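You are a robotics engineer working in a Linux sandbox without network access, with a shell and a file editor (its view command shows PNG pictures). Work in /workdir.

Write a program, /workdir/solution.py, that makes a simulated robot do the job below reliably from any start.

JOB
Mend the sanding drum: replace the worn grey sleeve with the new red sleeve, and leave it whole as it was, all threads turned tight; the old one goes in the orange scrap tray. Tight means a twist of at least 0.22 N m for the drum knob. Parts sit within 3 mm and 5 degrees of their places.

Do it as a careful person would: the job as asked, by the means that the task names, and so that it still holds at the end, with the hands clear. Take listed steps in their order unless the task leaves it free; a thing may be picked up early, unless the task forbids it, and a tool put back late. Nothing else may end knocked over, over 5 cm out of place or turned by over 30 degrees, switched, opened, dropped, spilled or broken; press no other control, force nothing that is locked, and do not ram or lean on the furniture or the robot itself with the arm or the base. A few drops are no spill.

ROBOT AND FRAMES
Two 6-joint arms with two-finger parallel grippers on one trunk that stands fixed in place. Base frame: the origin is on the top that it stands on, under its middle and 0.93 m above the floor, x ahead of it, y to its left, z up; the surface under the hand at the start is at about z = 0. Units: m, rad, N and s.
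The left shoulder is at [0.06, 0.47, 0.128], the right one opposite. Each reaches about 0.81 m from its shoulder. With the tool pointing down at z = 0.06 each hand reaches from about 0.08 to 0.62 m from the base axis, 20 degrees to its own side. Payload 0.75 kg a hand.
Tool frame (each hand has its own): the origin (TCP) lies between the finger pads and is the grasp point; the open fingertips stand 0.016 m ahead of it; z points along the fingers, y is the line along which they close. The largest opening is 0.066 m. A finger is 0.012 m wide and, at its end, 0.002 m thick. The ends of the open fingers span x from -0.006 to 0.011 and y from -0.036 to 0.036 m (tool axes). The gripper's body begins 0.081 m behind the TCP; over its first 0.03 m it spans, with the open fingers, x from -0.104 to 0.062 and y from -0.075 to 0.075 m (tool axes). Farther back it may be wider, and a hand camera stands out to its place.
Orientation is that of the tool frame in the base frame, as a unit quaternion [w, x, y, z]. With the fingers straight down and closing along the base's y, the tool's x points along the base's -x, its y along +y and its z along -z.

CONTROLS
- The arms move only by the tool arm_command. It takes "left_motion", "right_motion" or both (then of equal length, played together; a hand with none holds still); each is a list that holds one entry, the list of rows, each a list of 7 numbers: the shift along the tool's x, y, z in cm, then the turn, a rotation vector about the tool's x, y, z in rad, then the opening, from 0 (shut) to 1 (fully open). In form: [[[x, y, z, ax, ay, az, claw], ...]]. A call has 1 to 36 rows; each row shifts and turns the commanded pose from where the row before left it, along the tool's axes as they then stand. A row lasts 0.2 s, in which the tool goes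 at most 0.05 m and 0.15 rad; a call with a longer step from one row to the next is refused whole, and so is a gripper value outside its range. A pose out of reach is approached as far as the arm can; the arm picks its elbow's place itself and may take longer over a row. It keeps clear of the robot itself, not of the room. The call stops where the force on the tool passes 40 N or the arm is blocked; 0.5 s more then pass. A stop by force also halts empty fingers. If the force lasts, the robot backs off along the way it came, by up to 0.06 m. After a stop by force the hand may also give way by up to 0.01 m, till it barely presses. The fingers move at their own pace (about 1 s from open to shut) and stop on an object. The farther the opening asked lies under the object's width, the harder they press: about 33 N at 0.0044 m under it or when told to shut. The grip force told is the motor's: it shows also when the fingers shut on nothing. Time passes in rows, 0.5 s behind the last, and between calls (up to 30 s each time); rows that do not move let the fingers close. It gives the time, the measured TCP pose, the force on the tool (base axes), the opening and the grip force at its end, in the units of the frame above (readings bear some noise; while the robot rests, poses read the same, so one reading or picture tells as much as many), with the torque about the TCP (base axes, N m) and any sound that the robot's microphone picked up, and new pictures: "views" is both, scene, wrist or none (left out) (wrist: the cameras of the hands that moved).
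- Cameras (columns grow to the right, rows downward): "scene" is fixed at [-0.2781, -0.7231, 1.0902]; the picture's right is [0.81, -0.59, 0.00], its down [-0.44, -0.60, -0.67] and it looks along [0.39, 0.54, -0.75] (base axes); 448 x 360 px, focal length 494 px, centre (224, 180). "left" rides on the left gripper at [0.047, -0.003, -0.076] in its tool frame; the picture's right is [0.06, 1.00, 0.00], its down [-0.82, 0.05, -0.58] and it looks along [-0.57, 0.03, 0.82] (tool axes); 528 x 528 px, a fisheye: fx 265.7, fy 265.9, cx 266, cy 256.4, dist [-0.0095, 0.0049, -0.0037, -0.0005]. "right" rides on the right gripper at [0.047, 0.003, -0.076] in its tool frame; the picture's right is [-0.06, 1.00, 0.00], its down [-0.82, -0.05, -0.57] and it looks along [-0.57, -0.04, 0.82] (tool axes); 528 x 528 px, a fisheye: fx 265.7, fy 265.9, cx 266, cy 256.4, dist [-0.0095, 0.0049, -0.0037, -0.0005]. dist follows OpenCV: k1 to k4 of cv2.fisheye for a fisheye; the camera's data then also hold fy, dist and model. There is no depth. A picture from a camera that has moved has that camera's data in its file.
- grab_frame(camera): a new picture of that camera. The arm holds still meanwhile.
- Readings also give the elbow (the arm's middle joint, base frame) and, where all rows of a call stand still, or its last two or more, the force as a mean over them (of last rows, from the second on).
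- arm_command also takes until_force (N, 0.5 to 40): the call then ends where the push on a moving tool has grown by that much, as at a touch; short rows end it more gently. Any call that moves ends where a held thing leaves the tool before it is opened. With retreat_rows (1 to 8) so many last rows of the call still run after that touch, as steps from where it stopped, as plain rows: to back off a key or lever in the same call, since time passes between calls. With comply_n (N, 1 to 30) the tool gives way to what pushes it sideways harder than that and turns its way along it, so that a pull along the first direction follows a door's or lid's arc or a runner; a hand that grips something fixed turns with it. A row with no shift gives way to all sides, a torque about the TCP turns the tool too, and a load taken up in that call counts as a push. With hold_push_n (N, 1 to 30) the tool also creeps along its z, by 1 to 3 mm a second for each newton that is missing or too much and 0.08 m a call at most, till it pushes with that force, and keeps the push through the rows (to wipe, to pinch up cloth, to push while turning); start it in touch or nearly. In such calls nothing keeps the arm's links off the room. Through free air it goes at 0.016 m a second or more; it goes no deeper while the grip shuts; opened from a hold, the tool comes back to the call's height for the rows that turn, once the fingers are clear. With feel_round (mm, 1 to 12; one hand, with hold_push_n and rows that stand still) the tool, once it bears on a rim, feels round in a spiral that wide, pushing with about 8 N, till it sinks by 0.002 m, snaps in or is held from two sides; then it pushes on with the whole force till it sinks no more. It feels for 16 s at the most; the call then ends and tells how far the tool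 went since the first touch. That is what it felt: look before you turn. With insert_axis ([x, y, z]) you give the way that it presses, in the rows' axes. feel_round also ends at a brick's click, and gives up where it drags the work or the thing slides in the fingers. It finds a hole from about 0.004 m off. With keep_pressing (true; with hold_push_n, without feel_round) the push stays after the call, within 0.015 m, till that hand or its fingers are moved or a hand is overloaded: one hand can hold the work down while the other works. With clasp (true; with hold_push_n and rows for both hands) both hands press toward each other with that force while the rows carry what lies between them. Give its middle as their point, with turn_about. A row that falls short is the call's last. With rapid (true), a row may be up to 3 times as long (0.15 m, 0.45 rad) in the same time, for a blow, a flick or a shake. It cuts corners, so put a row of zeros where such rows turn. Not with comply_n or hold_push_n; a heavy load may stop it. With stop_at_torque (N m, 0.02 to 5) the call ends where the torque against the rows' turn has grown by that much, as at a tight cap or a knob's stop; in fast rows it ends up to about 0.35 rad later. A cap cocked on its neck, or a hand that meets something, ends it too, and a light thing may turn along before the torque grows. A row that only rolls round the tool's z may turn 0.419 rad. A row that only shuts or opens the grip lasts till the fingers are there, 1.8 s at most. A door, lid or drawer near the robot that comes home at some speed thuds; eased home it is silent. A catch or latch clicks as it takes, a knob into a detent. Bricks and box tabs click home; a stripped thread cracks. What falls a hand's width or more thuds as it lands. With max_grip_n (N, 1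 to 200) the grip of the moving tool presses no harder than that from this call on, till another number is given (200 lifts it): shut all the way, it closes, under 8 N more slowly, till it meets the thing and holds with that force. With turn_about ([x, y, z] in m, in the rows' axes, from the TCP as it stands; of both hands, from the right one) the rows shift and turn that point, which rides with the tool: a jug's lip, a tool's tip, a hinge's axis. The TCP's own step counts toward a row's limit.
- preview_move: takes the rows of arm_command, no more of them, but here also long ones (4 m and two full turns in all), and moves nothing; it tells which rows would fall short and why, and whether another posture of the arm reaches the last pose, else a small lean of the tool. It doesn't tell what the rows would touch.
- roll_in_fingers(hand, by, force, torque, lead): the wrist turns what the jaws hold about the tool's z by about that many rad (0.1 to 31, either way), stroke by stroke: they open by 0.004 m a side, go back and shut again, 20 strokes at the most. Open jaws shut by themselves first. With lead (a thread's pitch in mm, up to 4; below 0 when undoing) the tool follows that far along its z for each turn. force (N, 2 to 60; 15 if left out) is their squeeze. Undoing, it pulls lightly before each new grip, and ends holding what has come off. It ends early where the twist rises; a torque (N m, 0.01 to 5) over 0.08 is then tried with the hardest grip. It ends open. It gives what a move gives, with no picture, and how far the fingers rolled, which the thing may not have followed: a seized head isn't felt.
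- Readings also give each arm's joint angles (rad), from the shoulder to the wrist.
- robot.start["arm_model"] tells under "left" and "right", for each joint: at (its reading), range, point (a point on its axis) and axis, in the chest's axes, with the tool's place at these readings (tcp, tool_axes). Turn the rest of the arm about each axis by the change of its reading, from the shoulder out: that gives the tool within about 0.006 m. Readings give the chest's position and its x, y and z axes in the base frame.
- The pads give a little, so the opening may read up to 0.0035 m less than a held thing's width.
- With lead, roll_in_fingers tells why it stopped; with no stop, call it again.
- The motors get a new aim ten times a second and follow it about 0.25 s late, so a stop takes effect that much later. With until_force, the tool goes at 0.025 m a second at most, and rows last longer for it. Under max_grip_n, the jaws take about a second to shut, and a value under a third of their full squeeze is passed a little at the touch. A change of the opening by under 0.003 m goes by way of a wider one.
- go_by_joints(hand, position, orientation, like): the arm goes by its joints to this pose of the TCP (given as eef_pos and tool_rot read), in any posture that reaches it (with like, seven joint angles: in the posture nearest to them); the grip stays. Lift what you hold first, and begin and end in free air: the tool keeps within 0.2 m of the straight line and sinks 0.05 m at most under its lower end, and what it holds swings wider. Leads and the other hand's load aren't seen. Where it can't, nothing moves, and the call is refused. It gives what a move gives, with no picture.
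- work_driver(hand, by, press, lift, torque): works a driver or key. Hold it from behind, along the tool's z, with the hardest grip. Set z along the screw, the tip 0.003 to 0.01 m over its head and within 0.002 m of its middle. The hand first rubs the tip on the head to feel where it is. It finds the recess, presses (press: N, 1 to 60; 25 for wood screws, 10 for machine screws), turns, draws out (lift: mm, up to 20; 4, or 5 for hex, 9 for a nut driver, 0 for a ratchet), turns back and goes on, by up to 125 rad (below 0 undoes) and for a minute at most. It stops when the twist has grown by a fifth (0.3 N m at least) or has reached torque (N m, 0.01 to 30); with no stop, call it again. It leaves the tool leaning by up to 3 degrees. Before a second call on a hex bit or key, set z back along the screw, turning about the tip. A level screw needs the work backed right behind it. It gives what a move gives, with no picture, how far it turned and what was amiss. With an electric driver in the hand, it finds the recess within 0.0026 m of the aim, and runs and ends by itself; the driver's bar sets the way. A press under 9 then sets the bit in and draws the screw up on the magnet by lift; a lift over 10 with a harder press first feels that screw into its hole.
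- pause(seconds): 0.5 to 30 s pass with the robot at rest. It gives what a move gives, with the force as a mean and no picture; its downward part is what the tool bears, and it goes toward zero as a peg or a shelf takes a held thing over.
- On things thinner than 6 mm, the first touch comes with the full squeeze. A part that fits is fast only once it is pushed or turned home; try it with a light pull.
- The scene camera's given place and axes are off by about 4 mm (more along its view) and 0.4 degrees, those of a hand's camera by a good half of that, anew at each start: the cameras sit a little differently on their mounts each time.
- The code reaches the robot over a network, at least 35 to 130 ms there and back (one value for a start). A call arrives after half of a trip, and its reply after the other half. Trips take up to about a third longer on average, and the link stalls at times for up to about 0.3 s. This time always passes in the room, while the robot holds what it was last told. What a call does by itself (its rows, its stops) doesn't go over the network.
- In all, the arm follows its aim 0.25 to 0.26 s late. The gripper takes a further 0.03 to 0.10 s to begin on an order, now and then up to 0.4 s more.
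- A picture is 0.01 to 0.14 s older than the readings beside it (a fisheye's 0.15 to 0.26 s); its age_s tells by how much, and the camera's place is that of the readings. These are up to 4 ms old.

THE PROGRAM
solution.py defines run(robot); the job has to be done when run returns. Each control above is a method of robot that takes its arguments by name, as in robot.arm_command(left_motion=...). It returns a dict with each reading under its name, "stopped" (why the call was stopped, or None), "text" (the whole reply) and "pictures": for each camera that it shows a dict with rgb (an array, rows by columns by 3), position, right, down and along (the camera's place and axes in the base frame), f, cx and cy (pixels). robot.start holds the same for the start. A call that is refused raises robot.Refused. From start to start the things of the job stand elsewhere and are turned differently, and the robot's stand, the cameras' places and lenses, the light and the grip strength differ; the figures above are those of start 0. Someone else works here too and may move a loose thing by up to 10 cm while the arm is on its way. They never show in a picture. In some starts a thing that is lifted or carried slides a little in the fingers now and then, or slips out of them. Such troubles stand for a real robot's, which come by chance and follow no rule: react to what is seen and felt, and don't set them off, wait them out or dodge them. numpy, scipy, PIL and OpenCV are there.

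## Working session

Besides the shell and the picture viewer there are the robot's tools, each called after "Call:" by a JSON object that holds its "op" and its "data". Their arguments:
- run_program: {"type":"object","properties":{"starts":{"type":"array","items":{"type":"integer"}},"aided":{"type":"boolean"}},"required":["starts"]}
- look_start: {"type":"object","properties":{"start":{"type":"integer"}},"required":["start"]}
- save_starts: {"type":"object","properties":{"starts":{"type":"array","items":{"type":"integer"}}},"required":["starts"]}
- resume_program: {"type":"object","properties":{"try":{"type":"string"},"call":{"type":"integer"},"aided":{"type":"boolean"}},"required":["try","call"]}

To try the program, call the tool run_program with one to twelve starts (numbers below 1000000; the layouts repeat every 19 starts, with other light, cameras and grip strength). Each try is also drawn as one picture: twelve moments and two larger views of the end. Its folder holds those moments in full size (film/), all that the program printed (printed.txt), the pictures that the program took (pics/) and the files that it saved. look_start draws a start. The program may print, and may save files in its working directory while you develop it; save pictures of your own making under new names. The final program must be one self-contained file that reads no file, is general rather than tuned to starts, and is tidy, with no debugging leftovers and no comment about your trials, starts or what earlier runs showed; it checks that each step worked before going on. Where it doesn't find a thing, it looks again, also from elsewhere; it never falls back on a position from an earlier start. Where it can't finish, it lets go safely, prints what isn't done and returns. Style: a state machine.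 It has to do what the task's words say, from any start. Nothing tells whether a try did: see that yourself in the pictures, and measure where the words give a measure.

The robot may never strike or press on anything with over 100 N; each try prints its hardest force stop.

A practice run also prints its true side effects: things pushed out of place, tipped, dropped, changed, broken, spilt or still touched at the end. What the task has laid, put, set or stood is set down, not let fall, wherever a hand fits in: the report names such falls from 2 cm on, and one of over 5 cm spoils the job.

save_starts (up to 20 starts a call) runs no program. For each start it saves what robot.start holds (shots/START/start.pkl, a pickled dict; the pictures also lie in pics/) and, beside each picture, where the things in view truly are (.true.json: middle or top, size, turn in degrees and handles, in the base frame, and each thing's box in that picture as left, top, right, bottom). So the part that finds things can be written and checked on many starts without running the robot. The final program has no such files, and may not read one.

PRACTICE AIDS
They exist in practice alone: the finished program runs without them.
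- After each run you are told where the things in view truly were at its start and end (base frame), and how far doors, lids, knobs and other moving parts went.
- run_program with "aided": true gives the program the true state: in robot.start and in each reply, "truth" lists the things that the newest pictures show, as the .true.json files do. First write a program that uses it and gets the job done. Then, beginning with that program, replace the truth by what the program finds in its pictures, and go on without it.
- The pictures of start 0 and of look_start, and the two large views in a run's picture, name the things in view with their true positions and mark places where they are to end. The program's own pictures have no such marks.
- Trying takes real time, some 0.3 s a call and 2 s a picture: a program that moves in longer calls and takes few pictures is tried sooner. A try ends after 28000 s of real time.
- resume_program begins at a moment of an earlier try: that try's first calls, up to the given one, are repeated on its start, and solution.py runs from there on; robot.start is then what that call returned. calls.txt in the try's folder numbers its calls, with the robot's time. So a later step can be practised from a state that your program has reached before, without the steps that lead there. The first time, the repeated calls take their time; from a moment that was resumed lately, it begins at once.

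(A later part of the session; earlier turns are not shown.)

View /workdir/dev/z.png

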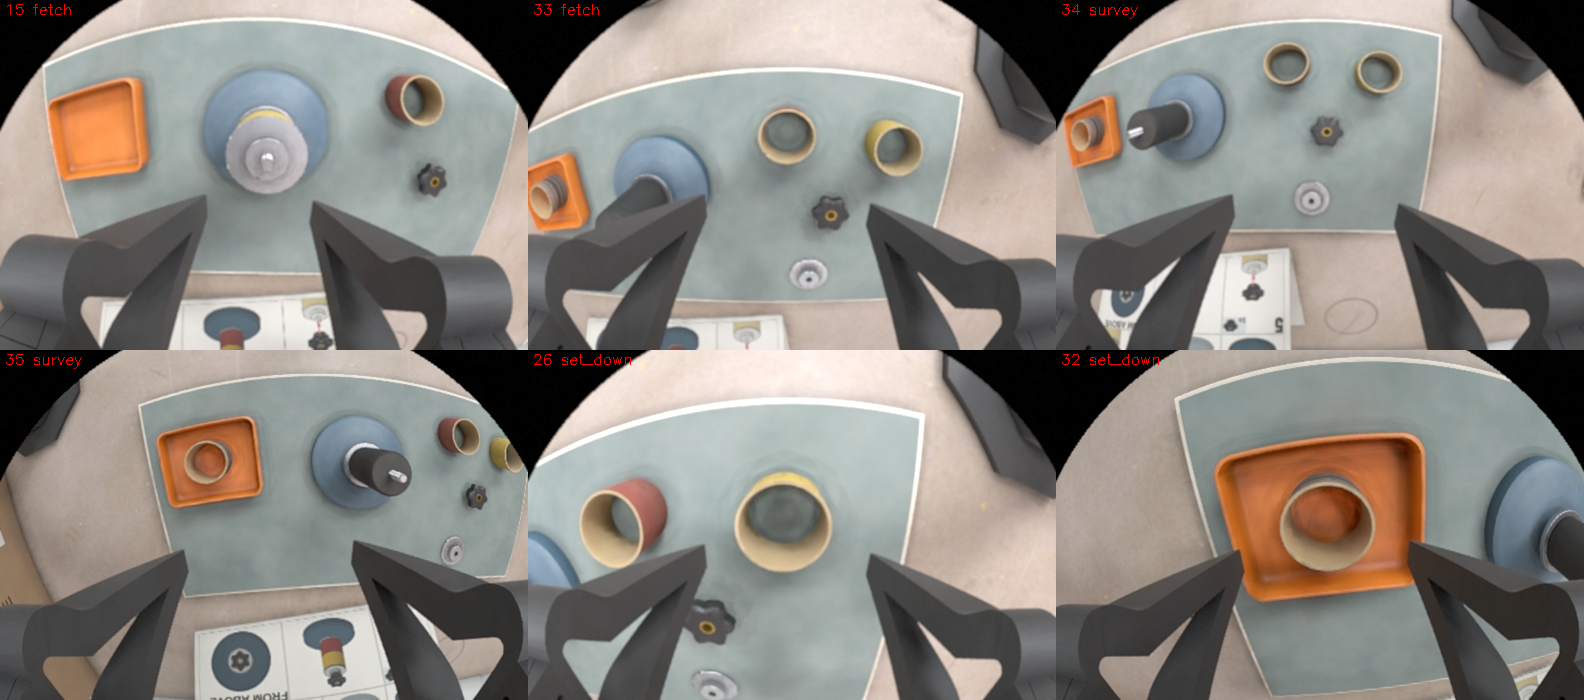

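```bash
cd /workdir && cat mk.sh && wc -l src/*.py dev/hook.py && cat src/0_head.py src/1_view.py
```

```text
#!/bin/bash
cd /workdir; cat src/[0-9]*.py > solution.py; [ "$1" = dev ] && cat dev/hook.py >> solution.py; python -c "import ast;ast.parse(open('solution.py').read())"; wc -l solution.py
   88 src/0_head.py
  218 src/1_view.py
  241 src/2_shape.py
  212 src/3_arm.py
   99 src/4_plan.py
  555 src/5_job.py
   72 dev/hook.py
 1485 total
"""Mend the sanding drum: take it apart, scrap the worn sleeve, fit the new one and tighten the knob.

The hand cameras are located against the edge of the kit board, and every part is found by fitting
its outline. A state machine (class Job) works through the steps and checks each before the next.
Units are m, rad, N; a pose is a point p and a rotation matrix R.
"""
from collections import namedtuple

import cv2
import numpy as np
from scipy.spatial.transform import Rotation

UP = np.array([0.0, 0.0, 1.0])
MAT_Z = 0.011                          # top of the kit board
BOARD_HALF = np.array([0.31, 0.155])


# ---------------------------------------------------------------- geometry

def rot(vector):
    return cv2.Rodrigues(np.asarray(vector, float))[0]


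def rotvec(R):
    return Rotation.from_matrix(R).as_rotvec()


def orthonormal(M):
    u, _, v = np.linalg.svd(np.asarray(M, float))
    return u @ v


def unit(v):
    return v / (np.linalg.norm(v, axis=-1, keepdims=True) + 1e-12)


def wrap(angle, period=2 * np.pi):
    return (angle + period / 2) % period - period / 2


def at_height(p, z):
    return np.array([p[0], p[1], z])


def apart(a, b):
    """Distance over the ground."""
    return np.linalg.norm((np.asarray(a)[..., :2] - np.asarray(b)[..., :2]), axis=-1)


def down(yaw, lean=0.0):
    """Tool pointing down, its camera facing along yaw, the fingertips leaning that way by lean."""
    return rot(UP * yaw) @ np.diag([-1.0, 1.0, -1.0]) @ rot([0, -lean, 0])


def yaw_of(R):
    return np.arctan2(-R[0, 1], R[1, 1])


def tilt_of(R):
    return np.arccos(np.clip(R[2, 2], -1, 1))


def grid(*axes):
    return np.stack(np.meshgrid(*axes, indexing='ij'), -1).reshape(-1, len(axes))


def span(half, step):
    n = int(round(half / step))
    return np.arange(-n, n + 1) * step


def robust_step(residual, error, sigma, scale):
    """One Gauss-Newton step on six pose parameters; error is their distance from the prior."""
    r = residual(np.zeros(6))
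    J = np.stack([(residual(d) - r) / 1e-5 for d in np.eye(6) * 1e-5], 1)
    w = 1 / (1 + (r / scale) ** 2) ** 2 / max(scale / 3, 0.5) ** 2
    prior = np.diag(1 / np.square(sigma))
    return -np.linalg.solve(J.T @ (J * w[:, None]) + prior, J.T @ (w * r) + prior @ error), r


def peak(profiles, offsets, score):
    """Sub-sample place of the best-scoring peak in each row of profiles."""
    k = score[:, 1:-1].argmax(1) + 1
    i = np.arange(len(k))
    a, b, c = profiles[i, k - 1], profiles[i, k], profiles[i, k + 1]
    shift = np.clip((a - c) / np.minimum(a - 2 * b + c, -1e-6) / 2, -1, 1)
    return offsets[k] + shift * (offsets[1] - offsets[0]), score[i, k]


# ---------------------------------------------------------------- pictures

# Colours relative to the mat: log(R/G), log(B/G), log brightness, and the spread of each.
COLOURS = {
    'blue': ((-0.12, 0.16, -0.1), (0.09, 0.06, 0.6)),
    'red': ((0.58, -0.12, -0.7), (0.18, 0.12, 0.8)),
    'yellow': ((0.24, -0.78, -0.1), (0.14, 0.18, 0.7)),
    'grey': ((0.15, -0.07, -0.5), (0.08, 0.07, 0.6)),
    'tan': ((0.25, -0.36, -0.2), (0.11, 0.11, 0.7)),
    'orange': ((0.66, -0.62, -0.1), (0.18, 0.24, 0.5)),
    'black': ((0.08, 0.04, -1.0), (0.10, 0.08, 0.45)),
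    'steel': ((0.09, 0.05, 0.05), (0.06, 0.05, 0.5)),
    'brass': ((0.28, -0.80, -0.4), (0.16, 0.35, 0.6)),
}

# Straight edges of a finger's outline (mm, tool frame, from its pad): ends and outward direction.
FINGER_EDGES = (((7.0, 0, 17.1), (-0.2, 0, 17.2), (0, -1, 0), 5),
                ((-3.1, 0.4, 13.4), (-17.4, 4.4, -25.3), (-1, -1, 0), 14),
                ((8.7, 4.3, 13.5), (13.3, 13.5, -8.8), (1, 0, 1), 12))
FINGER_OUTLINE = ((-27, 7, -50), (-19.1, 4.9, -30), (-1.7, 0, 17.2), (8, 0, 17.1), (8.2, 3.3, 16),
                  (14.6, 16, -15), (21, 32, -46), (21, 70, -60), (-30, 70, -90))


def finger_points(points, opening, side):
    return (np.array(points) / 1000 + [0, opening / 2, 0]) * [1, side, 1]


class View:
    """A picture of a hand camera and the pose (t, R) from which it was taken."""

    def __init__(self, picture):
        self.lens = picture
        self.rgb = picture['rgb'].astype(np.float32)
        self.t = np.array(picture['position'], float)
        self.R = orthonormal(np.array([picture['right'], picture['down'], picture['along']]).T)
        self.log = np.log(cv2.GaussianBlur(self.rgb, (0, 0), 0.6) + 12)
        self.clear = np.zeros(self.rgb.shape[:2], np.float32)
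        cv2.circle(self.clear, (int(picture['cx']), int(picture['cy'])), 275, 1, -1)
        self.clear[:3] = self.clear[425:] = self.clear[:, :3] = self.clear[:, -3:] = 0
        self.mat = np.median(self.rgb[20:200, 100:430].reshape(-1, 3), 0)
        self.cache = {}

    def project(self, X, t=None, R=None):
        C = (X - (self.t if t is None else t)) @ (self.R if R is None else R)
        lens = self.lens
        r = np.hypot(C[..., 0], C[..., 1]) + 1e-12
        angle = np.arctan2(r, C[..., 2])
        gain = angle * np.polyval([*lens['dist'][::-1], 1], angle * angle) / r
        return np.stack([lens['cx'] + lens['f'] * gain * C[..., 0],
                         lens['cy'] + lens['fy'] * gain * C[..., 1]], -1)

    @staticmethod
    def sample(image, uv):
        flat = uv.reshape(-1, 2).astype(np.float32)
        padded = np.resize(flat, (len(flat) // 1024 + 1, 1024, 2))
        values = cv2.remap(image, padded, None, cv2.INTER_LINEAR)
        return values.reshape(-1, *image.shape[2:])[:len(flat)].reshape(uv.shape[:-1] + image.shape[2:])

    def shows(self, X):
        return self.sample(self.clear, self.project(X)) > 0.99

    def normals(self, P, tangents, outward=None):
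        """Picture points of the edge points P, and the edge's normals there."""
        uv = self.project(P)
        along = self.project(P + tangents * 1e-4) - uv
        n = unit(along[..., ::-1] * [1, -1])
        if outward is not None:
            n *= np.sign(((self.project(P + outward * 1e-4) - uv) * n).sum(-1, keepdims=True))
        return uv, n

    def profiles(self, image, uv, n, offsets):
        return self.sample(image, uv[:, None] + offsets[None, :, None] * n[:, None])

    def hide_fingers(self, p, R, opening):
        for side in (1, -1):
            corners = finger_points(FINGER_OUTLINE, opening, side) @ R.T + p
            outline = np.concatenate([np.linspace(a, b, 8) for a, b in zip(corners, np.roll(corners, -1, 0))])
            polygon = [self.project(outline).round().astype(np.int32)]
            cv2.fillPoly(self.clear, polygon, 0)
            cv2.polylines(self.clear, polygon, True, 0, 5)

    def colour(self, name):
        """How much each pixel looks like this colour, from 0 to 1."""
        if name.startswith('not '):
            return (self.colour(name[4:]) < 0.1).astype(np.float32)
        if name not in self.cache:
            L = np.log((cv2.GaussianBlur(self.rgb, (0, 0), 0.8) + 4) / (self.mat + 4))
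            tone = np.stack([L[..., 0] - L[..., 1], L[..., 2] - L[..., 1], L.mean(2)], -1)
            mean, spread = COLOURS[name]
            self.cache[name] = np.exp(-0.5 * (((tone - mean) / spread) ** 2).sum(2)).astype(np.float32)
        return self.cache[name]

    def edge_score(self, uv, n):
        """How clearly an edge with normal n passes through uv, from 0 to 1."""
        if 'edges' not in self.cache:
            gx, gy = (cv2.Sobel(self.log, cv2.CV_32F, *d) / 8 for d in ((1, 0), (0, 1)))
            S = np.stack([(gx * gx).sum(2), (gx * gy).sum(2), (gy * gy).sum(2)], -1)
            strength = cv2.dilate(S[..., 0] + S[..., 2], np.ones((3, 3)))
            self.cache['edges'] = S / (strength + 0.02 ** 2)[..., None] * self.clear[..., None]
        S = self.sample(self.cache['edges'], uv)
        return S[..., 0] * n[..., 0] ** 2 + 2 * S[..., 1] * n[..., 0] * n[..., 1] + S[..., 2] * n[..., 1] ** 2

    def nearest_edges(self, uv, n, reach):
        """For each point, the offset along n to the most likely edge, and whether there is one."""
        offsets = span(reach + 1, 0.5)
        L = self.profiles(self.rgb, uv, n, span(reach + 2, 0.5))
        slope = np.linalg.norm(L[:, 4:] - L[:, :-4], axis=2) / np.sqrt(L.mean((1, 2)) + 10)[:, None]
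        crest = (slope >= np.roll(slope, 1, 1)) & (slope >= np.roll(slope, -1, 1)) & (slope > 0.5)
        offset, score = peak(slope, offsets, crest * np.sqrt(slope) / (1 + (offsets / reach) ** 2))
        return offset, score > 0

    def fit_mount(self, p, R, opening):
        """The camera's pose in the tool frame, from the outline of the fingers."""
        t0, R0 = self.t, self.R = R.T @ (self.t - p), R.T @ self.R
        P, T, N = (np.concatenate(x) for x in zip(*[
            (finger_points(np.linspace(a, b, count), opening, side),
             np.tile(unit(np.subtract(b, a)) * [1, side, 1], (count, 1)),
             np.tile(np.multiply(outward, [1, side, 1]), (count, 1)))
            for side in (1, -1) for a, b, outward, count in FINGER_EDGES]))
        for reach, scale in ((20, 5), (10, 2), (5, 1), (3, 0.5)):
            uv, n = self.normals(P, T, N)
            L = self.profiles(self.rgb, uv, n, span(reach + 2, 0.5)).mean(2)
            rise = (L[:, 5:-3] - L[:, 3:-5]) * (L[:, :-8] < 80)
            offset, score = peak(rise, span(reach, 0.5), rise)
            good = score > 8
            r = self.fit_camera(P[good], (uv + offset[:, None] * n)[good], n[good],
                                t0, R0, (0.002, 0.003), scale)
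        return self.t, self.R, np.sum(np.abs(r) < 1) / len(P)

    def fit_camera(self, P, seen, n, t0, R0, sigma, scale):
        """Move the camera so that the points P fall on the edges seen; returns what is left, in pixels."""
        for _ in range(4):
            d, r = robust_step(
                lambda d: ((self.project(P, self.t + d[:3], rot(d[3:]) @ self.R) - seen) * n).sum(1),
                np.r_[self.t - t0, rotvec(self.R @ R0.T)], np.repeat(sigma, 3), scale)
            self.t, self.R = self.t + d[:3], rot(d[3:]) @ self.R
        return r


class Board:
    """The kit board, whose cream border is the reference for the cameras."""

    def __init__(self, x, y, yaw):
        self.p, self.R, self.yaw = np.array([x, y, MAT_Z]), rot(UP * yaw), yaw
        self.edge, self.tangents, self.outward = self.outline(0.004, 0.005)

    def outline(self, inset, step):
        half = BOARD_HALF - inset
        rows = []
        for k in (0, 1):
            along, across = self.R[:, k], self.R[:, 1 - k]
            rows += [(self.p + along * u + side * across * half[1 - k], along, side * across)
                     for side in (1, -1) for u in span(half[k] - 0.008, step)]
        return [np.array(x) for x in zip(*rows)]

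    def margin(self, X):
        """How far inside the board's edge these points lie."""
        return (BOARD_HALF - np.abs((X[..., :2] - self.p[:2]) @ self.R[:2, :2])).min(-1)

    def spots(self, step, inset):
        local = grid(span(BOARD_HALF[0] - inset, step), span(BOARD_HALF[1] - inset, step), [0.0])
        return local @ self.R.T + self.p

    def find_border(self, view, reach):
        """Where the green of the mat gives way to the border, near each expected edge point."""
        uv, n = view.normals(self.edge, self.tangents, self.outward)
        rgb = view.profiles(view.rgb, uv, n, span(reach + 9, 0.5))
        light, red = rgb.sum(2) + 1, rgb[..., 0]
        warmth = (red - rgb[..., 1]) / light

        def at(A, k):
            return A[:, 18 + k:A.shape[1] - 18 + k]

        rise = (at(red, 1) - at(red, -1)) / (at(red, -6) + 10)
        inside = (at(warmth, -5) + at(warmth, -9) + at(warmth, -14)) / 3
        outside = (at(warmth, 8) + at(warmth, 12) + at(warmth, 17)) / 3
        likely = ((outside - inside > 0.018) & (inside < 0.012) & (inside > -0.11) & (outside < 0.12)
                  & (at(light, -14) > 120) & (at(light, 17) > 150) & (at(light, 3) > at(light, -8) * 1.05)
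                  & (np.abs(at(light, -14) / at(light, -6) - 1) < 0.2)
                  & (rise >= np.roll(rise, 1, 1)) & (rise >= np.roll(rise, -1, 1)))
        offset, score = peak(rise, span(reach, 0.5), rise * likely)
        good = score > 0.04
        return self.edge[good], (uv + offset[:, None] * n)[good], n[good]

    def locate(self, view, doubt):
        """Correct the view's pose, whose turn is in doubt by so much; returns how many edge points agree."""
        t0, R0 = view.t, view.R
        for reach, scale in ((40, 12), (20, 5), (10, 3), (5, 1.5), (3, 0.8)):
            if reach <= 1300 * doubt:
                r = view.fit_camera(*self.find_border(view, reach), t0, R0, (0.001 + doubt / 8, doubt), scale)
        inside = self.spots(0.01, 0.015)
        tones = view.sample(view.rgb, view.project(inside))[view.shows(inside)]
        if len(tones) > 30:
            greenness = np.log((tones[:, 1] + 4) ** 2 / (tones[:, 0] + 4) / (tones[:, 2] + 4))
            view.mat = np.median(tones[np.abs(greenness - np.percentile(greenness, 65)) < 0.06], 0)
        return int(np.sum(np.abs(r) < 1.2))

    @staticmethod
    def search(view):
        """Likely places of the board: rectangles that are greener inside than outside."""
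        cell = 0.01
        xs, ys = np.arange(-0.3, 0.9, cell), np.arange(-0.7, 0.7, cell)
        ground = grid(xs, ys, [MAT_Z])
        smooth = np.log(cv2.GaussianBlur(view.rgb, (0, 0), 2) + 4)
        green = view.sample(smooth[..., 1] - smooth[..., 0], view.project(ground))
        green = np.where(view.shows(ground), green, np.nan).reshape(len(xs), len(ys))
        centres = grid(np.arange(0.12, 0.5, cell), span(0.28, cell))
        ranked = []
        for yaw in np.radians(np.arange(-180, 0, 3)):
            edge, _, outward = Board(0, 0, yaw).outline(0, 0.04)
            inner, outer = (green[tuple(np.round(
                (centres[:, None] + (edge + outward * d)[:, :2] - [xs[0], ys[0]]) / cell).astype(int).T)]
                for d in (-0.018, 0.018))
            score = np.nansum(np.clip(inner - outer, -0.1, 0.14) - 0.04, 0)
            ranked.append((score.max(), *centres[score.argmax()], yaw))
        return [Board(*row[1:]) for row in sorted(ranked, reverse=True)[:3]]
```

```bash
cd /workdir && cat src/2_shape.py
```

```text
# ---------------------------------------------------------------- parts

def loop(radius, z, count=48):
    """Points and tangents of a level ring; radius may be a function of the angle."""
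    a = np.arange(count) * 2 * np.pi / count + np.array([[0], [1e-3]])
    r = radius(a) if callable(radius) else radius
    P = np.stack([r * np.cos(a), r * np.sin(a), np.full(a.shape, z)], -1)
    return P[0], unit(P[1] - P[0])


class Shape:
    """A thing that is round about its z axis, the origin in the middle of its underside (given in mm).

    rings:  (radius, z, side) of its edges; side is 1 or -1 where only the near or far half shows
    solids: (inner radius, outer radius, z from, z to, has a smooth side) of its bulk
    paint:  (radius, z, colour) of rings on its surface, the telling colour first
    period: the turn after which its outline repeats, if that is not a circle
    """

    def __init__(self, rings=(), solids=(), paint=(), period=0.0):
        self.rings, self.solids, self.paint, self.period = list(rings), list(solids), list(paint), period
        self.height = max(s[3] for s in self.solids) / 1000
        self.middle = UP * self.height / 2
        self.dots = np.array([loop(r, z, 24)[0] / 1000 for r, z, _ in self.paint]).reshape(-1, 3)
        self.tints = np.repeat([name for _, _, name in self.paint], 24)

    def carrying(self, other, z):
        z *= 1000
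        return Shape(self.rings + [(r, h + z, side) for r, h, side in other.rings],
                     self.solids + [(a, b, lo + z, hi + z, side) for a, b, lo, hi, side in other.solids],
                     self.paint + [(r, h + z, name) for r, h, name in other.paint])

    def hides(self, X, eye):
        """Whether the part stands between the eye and the points X (all in its own frame)."""
        X = X * 1000
        d = eye * 1000 - X
        d[:, 2] += 1e-9
        nearest = -(X[:, :2] * d[:, :2]).sum(1) / ((d[:, :2] ** 2).sum(1) + 1e-12)
        hidden = np.zeros(len(X), bool)
        for inner, outer, lo, hi, _ in self.solids:
            a, b = np.sort([(lo + 0.3 - X[:, 2]) / d[:, 2], (hi - 0.3 - X[:, 2]) / d[:, 2]], 0).clip(0, 1)
            r = [np.linalg.norm(X[:, :2] + s[:, None] * d[:, :2], axis=1) for s in (a, b, nearest.clip(a, b))]
            hidden |= (b > a) & (r[2] < outer - 0.4) & (np.maximum(r[0], r[1]) > inner + 0.4)
        return hidden

    def edges(self, eye):
        """Points and tangents of the edges and outlines that face the eye."""
        parts = []
        for r, z, side in self.rings:
            P, T = loop(r, z, 72 if callable(r) else int(np.clip(2.5 * r, 24, 72)))
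            keep = side * (np.cross(T, UP) * (eye * 1000 - P)).sum(1) >= 0
            parts.append((P[keep], T[keep]))
        bearing, distance = np.arctan2(eye[1], eye[0]), np.hypot(*eye[:2]) * 1000
        for _, r, lo, hi, side in self.solids:
            if side and distance > 1.3 * r:
                z = np.linspace(lo, hi, int((hi - lo) / 5) + 2)[1:-1, None]
                for a in bearing + np.array([1, -1]) * np.arccos(r / distance):
                    parts.append((z * UP + [r * np.cos(a), r * np.sin(a), 0], np.tile(UP, (len(z), 1))))
        P, T = (np.concatenate(x) for x in zip(*parts))
        return P / 1000, T


def star(a):
    return 19.0 - 2.3 * np.cos(6 * a)


def oblong(length, width):
    return lambda a: ((np.cos(a) / length) ** 16 + (np.sin(a) / width) ** 16) ** (-1 / 16)


def sleeve(colour):
    return Shape(rings=[(25.7, 38, 0), (23.8, 38, 0), (25.7, 0, 1), (23.8, 0, -1)],
                 solids=[(23.8, 25.7, 0, 38, True)],
                 paint=[(25.7, 12, colour), (25.7, 26, colour), (23.8, 12, 'tan'), (23.8, 28, 'tan')])


SLEEVES = ('grey', 'red', 'yellow')
SHAPES = {
    **{colour: sleeve(colour) for colour in SLEEVES},
    'washer': Shape(rings=[(25.6, 2.4, -1), (25.5, 0, 1), (12.5, 12.2, 0), (4.4, 12, 0), (4.4, 0, -1)],
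                    solids=[(4.4, 25.5, 0, 2.4, False), (4.4, 12.5, 2.4, 12, False)],
                    paint=[(21, 2.4, 'steel'), (17, 2.4, 'steel'), (9, 12, 'steel')]),
    'knob': Shape(rings=[(star, 21, -1), (star, 13, 1), (5.9, 23, 0), (4.2, 23, 0)],
                  solids=[(4, 11, 0, 12, False), (4, 16.7, 12, 23, False)],
                  paint=[(13, 23, 'black'), (9, 23, 'black'), (5, 23, 'brass')], period=np.pi / 3),
    'tray': Shape(rings=[(oblong(60, 50), 27, 0), (oblong(58, 48), 2, 1)],
                  solids=[(0, 46, 0, 4, False)],
                  paint=[(oblong(57, 47), 27, 'orange'), (oblong(54, 44), 2, 'orange'),
                         (oblong(64, 54), 27, 'not orange'), (oblong(63, 53), 0, 'not orange')], period=np.pi),
    'stand': Shape(rings=[(62, 0, 1), (61.8, 14.5, 0), (25.4, 35, 1)],
                   solids=[(0, 62, 0, 14.5, False), (0, 25.4, 32, 147, False)],
                   paint=[(57, 15, 'blue'), (44, 15, 'blue'), (33, 15, 'blue')]),
}
BARE_STAND = Shape(rings=[(62, 0, 1), (61.8, 14.5, 0), (25.4, 35, 0), (21.2, 112, -1), (3.8, 135, 0)],
                   solids=[(0, 62, 0, 14.5, False), (0, 25.4, 32, 35, False), (0, 22.3, 35, 111, True),
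                           (0, 4, 111, 135, True)],
                   paint=[(55, 15, 'blue'), (44, 15, 'blue'), (22.3, 55, 'black'), (22.3, 95, 'black'),
                          (14, 112, 'black')])
KNOB_ROOM = Shape(solids=[(0, 11, 0, 12, False), (0, 21.5, 12, 31, False)])
SEATS = (0.036, 0.074, 0.112, 0.124)    # heights of the parts on the stand, from the lowest up
CORE_TOP, STUD_TOP = 0.112, 0.135


def drum(stack):
    """The stand with these parts on it. The knob, whose height and turn vary, only hides."""
    shape = BARE_STAND
    for name, seat in zip(stack, SEATS):
        shape = shape.carrying(KNOB_ROOM if name == 'knob' else SHAPES[name], seat)
    return shape


class Sighting:
    """A shape at a pose (p, R), compared with one view. Other sightings may hide a part of it."""

    def __init__(self, view, shape, p, R=np.eye(3), behind=()):
        self.view, self.shape, self.behind = view, shape, behind
        self.p, self.R = np.array(p, float), R
        self.agree = 0.0                # share of the visible edges that the fit explains

    @property
    def middle(self):
        return self.p + self.R @ self.shape.middle

    def on_axis(self, z):
        return self.p + self.R[:, 2] * z

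    def eye(self):
        return (self.view.t - self.p) @ self.R

    def visible(self, local):
        X = local @ self.R.T + self.p
        seen = self.view.shows(X) & ~self.shape.hides(local, self.eye())
        for other in self.behind:
            seen &= ~other.shape.hides((X - other.p) @ other.R, other.eye())
        return seen

    def edges(self):
        P, T = self.shape.edges(self.eye())
        seen = self.visible(P)
        return P[seen], T[seen]

    def exposed(self):
        """The share of its edges that neither other things nor the picture's border cut off."""
        P, _ = self.shape.edges(self.eye())
        return self.visible(P).sum() / max(np.sum(~self.shape.hides(P, self.eye())), 1)

    def search(self, shifts, turns, sigma, axes=np.eye(3)):
        """The best fit that starts from here or from one of these shifts and turns about the middle."""
        ranked = []
        for turn in turns:
            R = rot(turn) @ self.R
            p = self.middle - R @ self.shape.middle
            turned = Sighting(self.view, self.shape, p, R, self.behind)
            P, T = turned.edges()
            if len(P) >= 20:
                P, T = (x[::len(P) // 100 + 1] @ R.T for x in (P, T))
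                _, n = self.view.normals(P + p, T)
                score = self.view.edge_score(self.view.project(P + (p + shifts)[:, None]), n).mean(1)
                score += turned.match(shifts)
                ranked.append((score.max(), p + shifts[score.argmax()], R))
        ranked.sort(key=lambda row: -row[0])
        starts = [row[1:] for row in ranked[:3]] + [(self.p, self.R)]
        fits = [Sighting(self.view, self.shape, p, R, self.behind).refine(sigma, axes) for p, R in starts]
        return max(fits, key=Sighting.score)

    def search_level(self, half, heights=(0.0,), give=0.001):
        """The best fit of a thing that stands about here: up to half away and at one of these heights."""
        step = 0.007 * np.linalg.norm(self.view.t - self.middle)
        period = self.shape.period
        turns = np.outer(np.arange(-period / 2, period / 2, 0.12) if period else [0.0], UP)
        return self.search(grid(span(half, step), span(half, step), heights), turns,
                           [0.004, 0.004, give, 0.004, 0.004, 0.1 if period else 1e-4])

    def refine(self, sigma, axes=np.eye(3)):
        """Fit the pose to the edges; sigma tells how far it may go along and about the axes."""
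        centre, R0 = self.middle, self.R
        x = np.zeros(6)

        def pose(x):
            R = rot(axes @ x[3:]) @ R0
            return centre + axes @ x[:3] - R @ self.shape.middle, R

        def residual(d):
            p, R = pose(x + d)
            return ((self.view.project(P[good] @ R.T + p) - seen[good]) * n[good]).sum(1)

        for reach, scale in ((4, 2), (3, 1), (2, 0.7)):
            P, T = self.edges()
            if len(P) < 20:
                return self
            uv, n = self.view.normals(P @ self.R.T + self.p, T @ self.R.T)
            offset, good = self.view.nearest_edges(uv, n, reach)
            seen = uv + offset[:, None] * n
            for _ in range(3):
                d, r = robust_step(residual, x, sigma, scale)
                x = x + d
            self.p, self.R = pose(x)
        self.agree = np.sum(np.abs(r) < 1.0) / len(P)
        return self

    def colours(self, shifts=np.zeros((1, 3))):
        """For each colour of the shape that is in sight, how well the picture matches it after each shift."""
        seen = self.visible(self.shape.dots)
        uv = self.view.project(self.shape.dots[seen] @ self.R.T + (self.p + shifts)[:, None])
        names = self.shape.tints[seen]
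        return {name: self.view.sample(self.view.colour(name), uv[:, names == name]).mean(1)
                for name in dict.fromkeys(names) if np.sum(names == name) > 3}

    def match(self, shifts=np.zeros((1, 3))):
        """How well its colours match as a whole after each shift, from 0 to 1."""
        found = list(self.colours(shifts).values())
        return np.exp(np.log(np.add(found, 0.01)).mean(0)) if found else np.zeros(len(shifts))

    def telling(self):
        """Whether the colour that tells it from the other things is in sight."""
        return self.shape.paint[0][2] in self.colours()

    def score(self):
        return self.agree + self.match()[0]

    def sure(self):
        telling = self.colours().get(self.shape.paint[0][2], [1.0])[0]
        return self.agree > 0.5 and self.match()[0] > 0.15 and telling > 0.2


def find(view, shape, board, behind=(), R=np.eye(3), height=0.0):
    """Sightings of a shape anywhere on the board, the best first: by colour, then by outline."""
    shifts = grid(span(0.015, 0.005), span(0.015, 0.005), [0.0]) @ board.R.T
    tiles = [Sighting(view, shape, p + UP * height, R, behind) for p in board.spots(0.035, -0.01)]
    tiles = [tile for tile in tiles if view.shows(tile.middle[None])[0] and tile.telling()]
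    if not tiles:
        return []
    places = np.concatenate([tile.p + shifts for tile in tiles])
    scores = np.concatenate([tile.match(shifts) for tile in tiles])
    fits = []
    while len(fits) < 5 and scores.max() > 0.1:
        best = places[scores.argmax()]
        scores[apart(places, best) < 0.03] = 0
        fits.append(Sighting(view, shape, best, R, behind).search_level(0.016))
    return sorted((fit for fit in fits if fit.exposed() > 0.5), key=lambda fit: -fit.score())
```

```bash
cd /workdir && cat src/3_arm.py src/4_plan.py
```

```text
# ---------------------------------------------------------------- arms

class Trouble(Exception):
    """A step did not go as it should."""


class Arm:
    """One arm and its camera. Its true pose is the pose read plus an offset that the pictures measure."""

    JOINTS = [0, 1, 3, 4, 5, 6]
    TRAIL = np.array([0.004, 0.021, 0.006, 0.004, 0.005, 0.004])   # of each joint behind its aim
    STRETCH = 0.599                     # longest way from shoulder to wrist that is used
    ROLL_LIMIT = 2.95
    WIDEST = 0.066

    def __init__(self, robot, side):
        self.robot, self.side = robot, side
        self.sign = 1 if side == 'left' else -1
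        model, chest = robot.start['arm_model'][side], np.array(robot.start['chest position'])
        self.zero, self.axes, self.points = (np.array(model[key])[self.JOINTS] for key in ('at', 'axis', 'point'))
        self.axes, self.points = unit(self.axes), self.points + chest
        self.tcp, self.tool = model['tcp'] + chest, orthonormal(np.transpose(model['tool_axes']))
        self.shoulder, self.wrist = self.points[1], (self.points[4] - self.tcp) @ self.tool
        self.read(robot.start)
        self.aim, self.trail, self.claw = self.q, self.TRAIL, 1.0
        self.shift, self.twist = np.zeros(3), np.zeros(3)          # the offset, in the arm's upright plane
        self.mounts, self.located_at = [], None

    def read(self, reply):
        self.q = np.array(reply[self.side + '_joint angles'])[self.JOINTS]
        self.read_p = np.array(reply[self.side + '_eef_pos'])
        self.read_R = Rotation.from_quat(np.roll(reply[self.side + '_tool_rot'], -1)).as_matrix()
        self.opening = reply[self.side + '_opening']
        self.torque = abs(np.dot(reply[self.side + '_torque'], self.read_R[:, 2]))

    def bearing(self, p):
        return np.arctan2(p[..., 1] - self.shoulder[1], p[..., 0] - self.shoulder[0])

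    def plane(self, p):
        return rot(UP * self.bearing(p))

    @property
    def p(self):
        return self.read_p + self.plane(self.read_p) @ self.shift

    @property
    def R(self):
        return rot(self.plane(self.read_p) @ self.twist) @ self.read_R

    # kinematics

    def forward(self, q):
        """The tool's pose and the Jacobian at these joint angles."""
        R, t, axes, points = np.eye(3), np.zeros(3), [], []
        for axis, point, angle in zip(self.axes, self.points, q - self.zero):
            axes.append(R @ axis)
            points.append(R @ point + t)
            turn = rot(axis * angle)
            t, R = t + R @ (point - turn @ point), R @ turn
        p, axes = R @ self.tcp + t, np.array(axes)
        return p, R @ self.tool, np.vstack([np.cross(axes, p - points).T, axes.T])

    def inverse(self, p, R, q):
        for _ in range(40):
            now_p, now_R, J = self.forward(q)
            error = np.r_[p - now_p, rotvec(R @ now_R.T)]
            if np.abs(error).max() < 1e-5:
                return q
            step = np.linalg.solve(J.T @ J + 1e-6 * np.eye(6), J.T @ error)
            q = q + step * min(1, 0.3 / np.abs(step).max())
            q[2] = max(q[2], 0.1)
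        raise Trouble('a pose is out of reach')

    def spare(self, p, R):
        """How much farther the arm could stretch at this pose (or at these points)."""
        plane = self.plane(p.reshape(-1, 3).mean(0))
        wrist = p - plane @ self.shift + rot(-plane @ self.twist) @ R @ self.wrist
        return self.STRETCH - np.linalg.norm(wrist - self.shoulder, axis=-1)

    def joints_for(self, p, R, q):
        """Joint angles near q for a true pose; where the arm is too short, the tool leans outward."""
        plane = self.plane(p)
        for lean in np.arange(0, 0.9, 0.005):
            leaning = rot(-plane[:, 1] * lean) @ R
            if self.spare(p, leaning) >= 0:
                break
        model_p, model_R, _ = self.forward(self.q)
        return self.inverse(p - plane @ self.shift + model_p - self.read_p,
                            rot(-plane @ self.twist) @ leaning @ self.read_R.T @ model_R, q)

    # motion

    def send(self, rows, **options):
        """Play rows of shifts and turns; returns why the arm stopped short, or None."""
        for first in range(0, len(rows), 36):
            motion = [[*map(float, row), self.claw] for row in rows[first:first + 36]]
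            reply = self.robot.arm_command(**{self.side + '_motion': [motion]}, **options)
            self.read(reply)
            if reply['stopped']:
                self.aim = self.q
                return reply['stopped']
        return None

    def move(self, *poses, step=0.025, touching=False):
        """Go through these poses in straight lines, slowing down before each."""
        path, p0, R0 = [self.q], self.p, self.R
        for p, R in poses:
            M = R0.T @ R
            roll = np.arctan2(M[1, 0] - M[0, 1], M[0, 0] + M[1, 1])
            swing = rotvec(M @ rot(-UP * roll))
            last_joint = path[-1][5] - roll - self.bearing(p) + self.bearing(p0)
            roll += last_joint - wrap(last_joint)
            n = int(max(np.linalg.norm(p - p0) / step, np.hypot(np.linalg.norm(swing), roll) / 0.12)) + 1
            for u in np.r_[np.arange(1, n), [n - 0.4, n - 0.12, n] if n > 2 else n] / n:
                path.append(self.joints_for(p0 + (p - p0) * u, R0 @ rot(swing * u) @ rot(UP * roll * u), path[-1]))
            p0, R0 = p, R
        self.follow(path[1:], touching)

    def follow(self, path, touching):
        """Lead each joint along the path by as much as its friction will hold it back."""
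        start = reached = self.q
        before = lead = self.aim - self.q
        way, run, aims = np.zeros(6), np.zeros(6), [self.aim]
        for q in path:
            moves = np.abs(q - reached) > 0.0012
            new_way = np.where(moves, np.sign(q - reached), way)
            run = np.where(new_way == way, run, 0) + np.abs(q - reached) * moves
            way, reached = new_way, np.where(moves, q, reached)
            lead = np.where(moves, way * self.trail, lead)
            aims.append(reached + lead)
        poses, rows = [self.forward(q)[:2] for q in aims], []
        for (a, A), (b, B) in zip(poses, poses[1:]):
            turn = rotvec(A.T @ B)
            n = int(max(np.linalg.norm(b - a) / 0.048, np.linalg.norm(turn) / 0.148)) + 1
            rows += [np.r_[(b - a) @ A @ rot(turn * k / n) * 100, turn] / n for k in range(n)]
        stopped = self.send(rows + [np.zeros(6)])
        if stopped:
            raise Trouble(f'the {self.side} arm stopped: {stopped}')
        lead = aims[-1] - self.q
        if not touching:
            slid = (run > 0.006) & (np.abs(self.q - start) > 0.002)
            learnt = np.clip(self.trail + 0.25 * (way * lead - self.trail), 0.5 * self.TRAIL, 1.8 * self.TRAIL)
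            self.trail = np.where(slid & (way * before < -0.6 * self.trail), learnt, self.trail)
            lead = np.where(slid, way * self.trail, np.clip(lead, -self.trail, self.trail))
        self.aim = self.q + lead

    def settle(self, p, R, within=0.0007, tries=5):
        """Correct the pose in small moves till the readings agree with it."""
        for _ in range(tries):
            turn = np.linalg.norm(rotvec(self.R @ R.T)) if self.spare(p, R) > 0 else 0
            if apart(self.p, p) < within and abs(self.p[2] - p[2]) < 0.0015 and turn < 0.015:
                return
            self.move((p, R), step=0.01)

    def roll(self, angle, step=0.4, **options):
        """Turn about the fingers, clockwise seen from behind them; returns why it stopped short, or None."""
        n = int(abs(angle) / step) + 1
        self.aim = self.aim - [0, 0, 0, 0, 0, angle]
        return self.send([np.r_[np.zeros(5), angle / n]] * n + [np.zeros(6)], **options)

    def wait(self, rows=3):
        self.send([np.zeros(6)] * rows)

    def jaws(self, width):
        self.claw = min(width / self.WIDEST, 1.0)
        self.wait()
        if self.opening < width - 0.003:
            self.wait()
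        self.aim = self.q + np.clip(self.aim - self.q, -self.trail, self.trail)

    # camera

    def snap(self):
        return self.robot.grab_frame(camera=self.side)['pictures'][self.side]

    def calibrate(self, picture):
        """Find how the camera sits on the hand; the fingers must be open and empty."""
        self.mounts.append(View(picture).fit_mount(self.read_p, self.read_R, self.opening))
        best = max(quality for _, _, quality in self.mounts)
        good = [(t, R) for t, R, quality in self.mounts if quality > best - 0.1]
        self.mount_t = np.median([t for t, _ in good], 0)
        self.mount_R = orthonormal(np.median([R for _, R in good], 0))

    def view_from(self, picture, p, R, opening):
        view = View(picture)
        view.t, view.R = p + R @ self.mount_t, R @ self.mount_R
        view.hide_fingers(p, R, opening)
        return view

    def tool_in(self, view):
        R = view.R @ self.mount_R.T
        return view.t - R @ self.mount_t, R

    def adopt(self, view, read_p, read_R):
        """Take the offset from a located view and the readings that went with it."""
        (p, R), plane = self.tool_in(view), self.plane(read_p)
        self.shift, self.twist = (p - read_p) @ plane, rotvec(R @ read_R.T) @ plane
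        self.located_at = read_p

    def look(self, board):
        """A new view, located against the board; the arm's offset is renewed from it."""
        picture = self.snap()
        view = self.view_from(picture, self.p, self.R, self.opening)
        guess = view.t, view.R
        doubt = 0.008 + 0.1 * np.linalg.norm(self.read_p - self.located_at)
        if board.locate(view, min(doubt, 0.04)) >= 25:
            self.adopt(view, self.read_p, self.read_R)
        else:
            view.t, view.R = guess
        return view


# ---------------------------------------------------------------- where and how to take hold

PINCH = np.array([0.002, 0.0, 0.012])   # the point of the tool that goes onto a part's axis
TRAVEL_Z = 0.215                        # the hand clears the drum here, also with a sleeve in it

# For each part: height of the pinch point, its width in the fingers, and the opening to come and go with.
Hold = namedtuple('Hold', 'height width opening')
HOLDS = {**dict.fromkeys(SLEEVES, Hold(0.027, 0.0495, 0.066)),
         'washer': Hold(0.0105, 0.024, 0.042), 'knob': Hold(0.017, 0.0345, 0.056)}

# One carrying of a part: the arm, its lean, its yaw at both ends, and where to ('stand', 'tray' or a point).
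Leg = namedtuple('Leg', 'cost arm lean yaw_from yaw_to to')

HAND = np.concatenate([
    grid([-0.003, 0.008], [-0.036, 0.036], [0.017]),
    grid([-0.014, 0.015], [-0.049, 0.049], [-0.015]),
    grid([-0.026, 0.021], [-0.065, -0.035, 0.035, 0.065], [-0.046]),
    grid([0.03, 0.065], [-0.02, 0.02], [-0.06]),
    grid(np.linspace(-0.104, 0.062, 7), np.linspace(-0.075, 0.075, 6), [-0.081])])


def grasp_point(name, p, R):
    """Where the TCP must be, with the tool turned as R, to hold the part that stands at p."""
    return p + UP * HOLDS[name].height - R @ (PINCH * [name != 'knob', 1, 1])


class Planner:
    """Chooses the arm, the hold and any stop on the way for carrying one part."""

    YAWS = np.radians(np.arange(-120, 121, 15))
    BLOCKS = {'stand': ((0.062, 0.015), (0.027, 0.15)), 'tray': ((0.072, 0.028),),
              'washer': ((0.026, 0.012),), 'knob': ((0.022, 0.023),),
              **dict.fromkeys(SLEEVES, ((0.026, 0.038),))}         # radius and height

    def __init__(self, arms, board, things, name):
        self.arms, self.board, self.name = arms, board, name
        self.things = {key: pose[0] for key, pose in things.items() if key != name}
        self.leans = (0.0, 0.15, 0.3, 0.45, 0.6) if name in SLEEVES else (0.0, 0.15, 0.3)
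        spots = board.spots(0.02, 0.04)
        room = {'stand': 0.11, 'tray': 0.115}
        self.spots = spots[np.all([apart(spots, p) > room.get(key, 0.085) for key, p in self.things.items()], 0)]

    def clearance(self, tcps, R, within):
        """The hand's least distance from the other things, the robot's mast and what stands behind the board."""
        X = tcps[:, None] + HAND @ R.T
        beyond = (X - self.board.p) @ self.board.R[:, 1] * np.sign(self.board.R[0, 1]) - BOARD_HALF[1]
        gaps = [apart(X, np.zeros(2)) - 0.045, 0.02 + 0.55 * X[..., 2] - beyond]
        gaps += [np.maximum(apart(X, p) - radius, X[..., 2] - p[2] - height)
                 for key, p in self.things.items() if key != within for radius, height in self.BLOCKS[key]]
        return np.min(gaps, (0, 2))

    def costs(self, points, within=None):
        """For each arm and lean: the cost of holding the part at each of the points, and the best yaw."""
        table = {}
        for lean in self.leans:
            rows = {arm: [] for arm in self.arms}
            for yaw in self.YAWS:
                R = down(yaw, lean)
                tcps = grasp_point(self.name, points, R)
                gap = self.clearance(tcps, R, within)
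                common = 3 * lean + 0.4 * abs(yaw) + 40 * np.maximum(0.025 - gap, 0) + 100 * (gap < 0.003)
                for arm in self.arms:
                    if within == 'stand':
                        spare = arm.spare(at_height(tcps[0], 0.17)[None], R)
                        cost = common + 5 * lean + 100 * (lean > (0.3 if self.name in SLEEVES else 0))
                    else:
                        spare = arm.spare(tcps + UP * 0.03, R)
                        cost = common + 100 * (spare < 0.005)
                    rows[arm].append(cost + 50 * np.maximum(0.025 - spare, 0)
                                     + 100 * (np.abs(wrap(yaw - arm.bearing(points))) > 2.4))
            for arm in self.arms:
                table[arm, lean] = np.min(rows[arm], 0), self.YAWS[np.argmin(rows[arm], 0)]
        return table

    def route(self, source, goal, direct=True, held=None):
        """The first leg of the best way; source and goal are each a point and the thing it lies within.

        Without direct, the part is to wait on the board first. held is the arm and lean that have it now.
        """
        start, end = (self.costs(p[None], within) for p, within in (source, goal))
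        if held:
            start = {held: ([0.0], [0.0])}
        legs = [Leg(start[key][0][0] + end[key][0][0], *key, start[key][1][0], end[key][1][0], goal[1])
                for key in start if direct]
        if len(self.spots) and min([leg.cost for leg in legs] + [np.inf]) > 2:
            stop = self.costs(self.spots)
            onward = np.min([stop[key][0] + end[key][0] for key in end], 0) + 2 + apart(self.spots, goal[0])
            if not direct:
                onward = onward - 1.5 * np.minimum(np.abs(self.spots[:, 1]), 0.2)
            for key in start:
                cost = start[key][0][0] + stop[key][0] + onward
                k = cost.argmin()
                legs.append(Leg(cost[k], *key, start[key][1][0], stop[key][1][k], self.spots[k]))
        best = min(legs, key=lambda leg: leg.cost, default=None)
        if best is None or best.cost > 90:
            raise Trouble(f'there is no way to carry the {self.name}')
        return best
```

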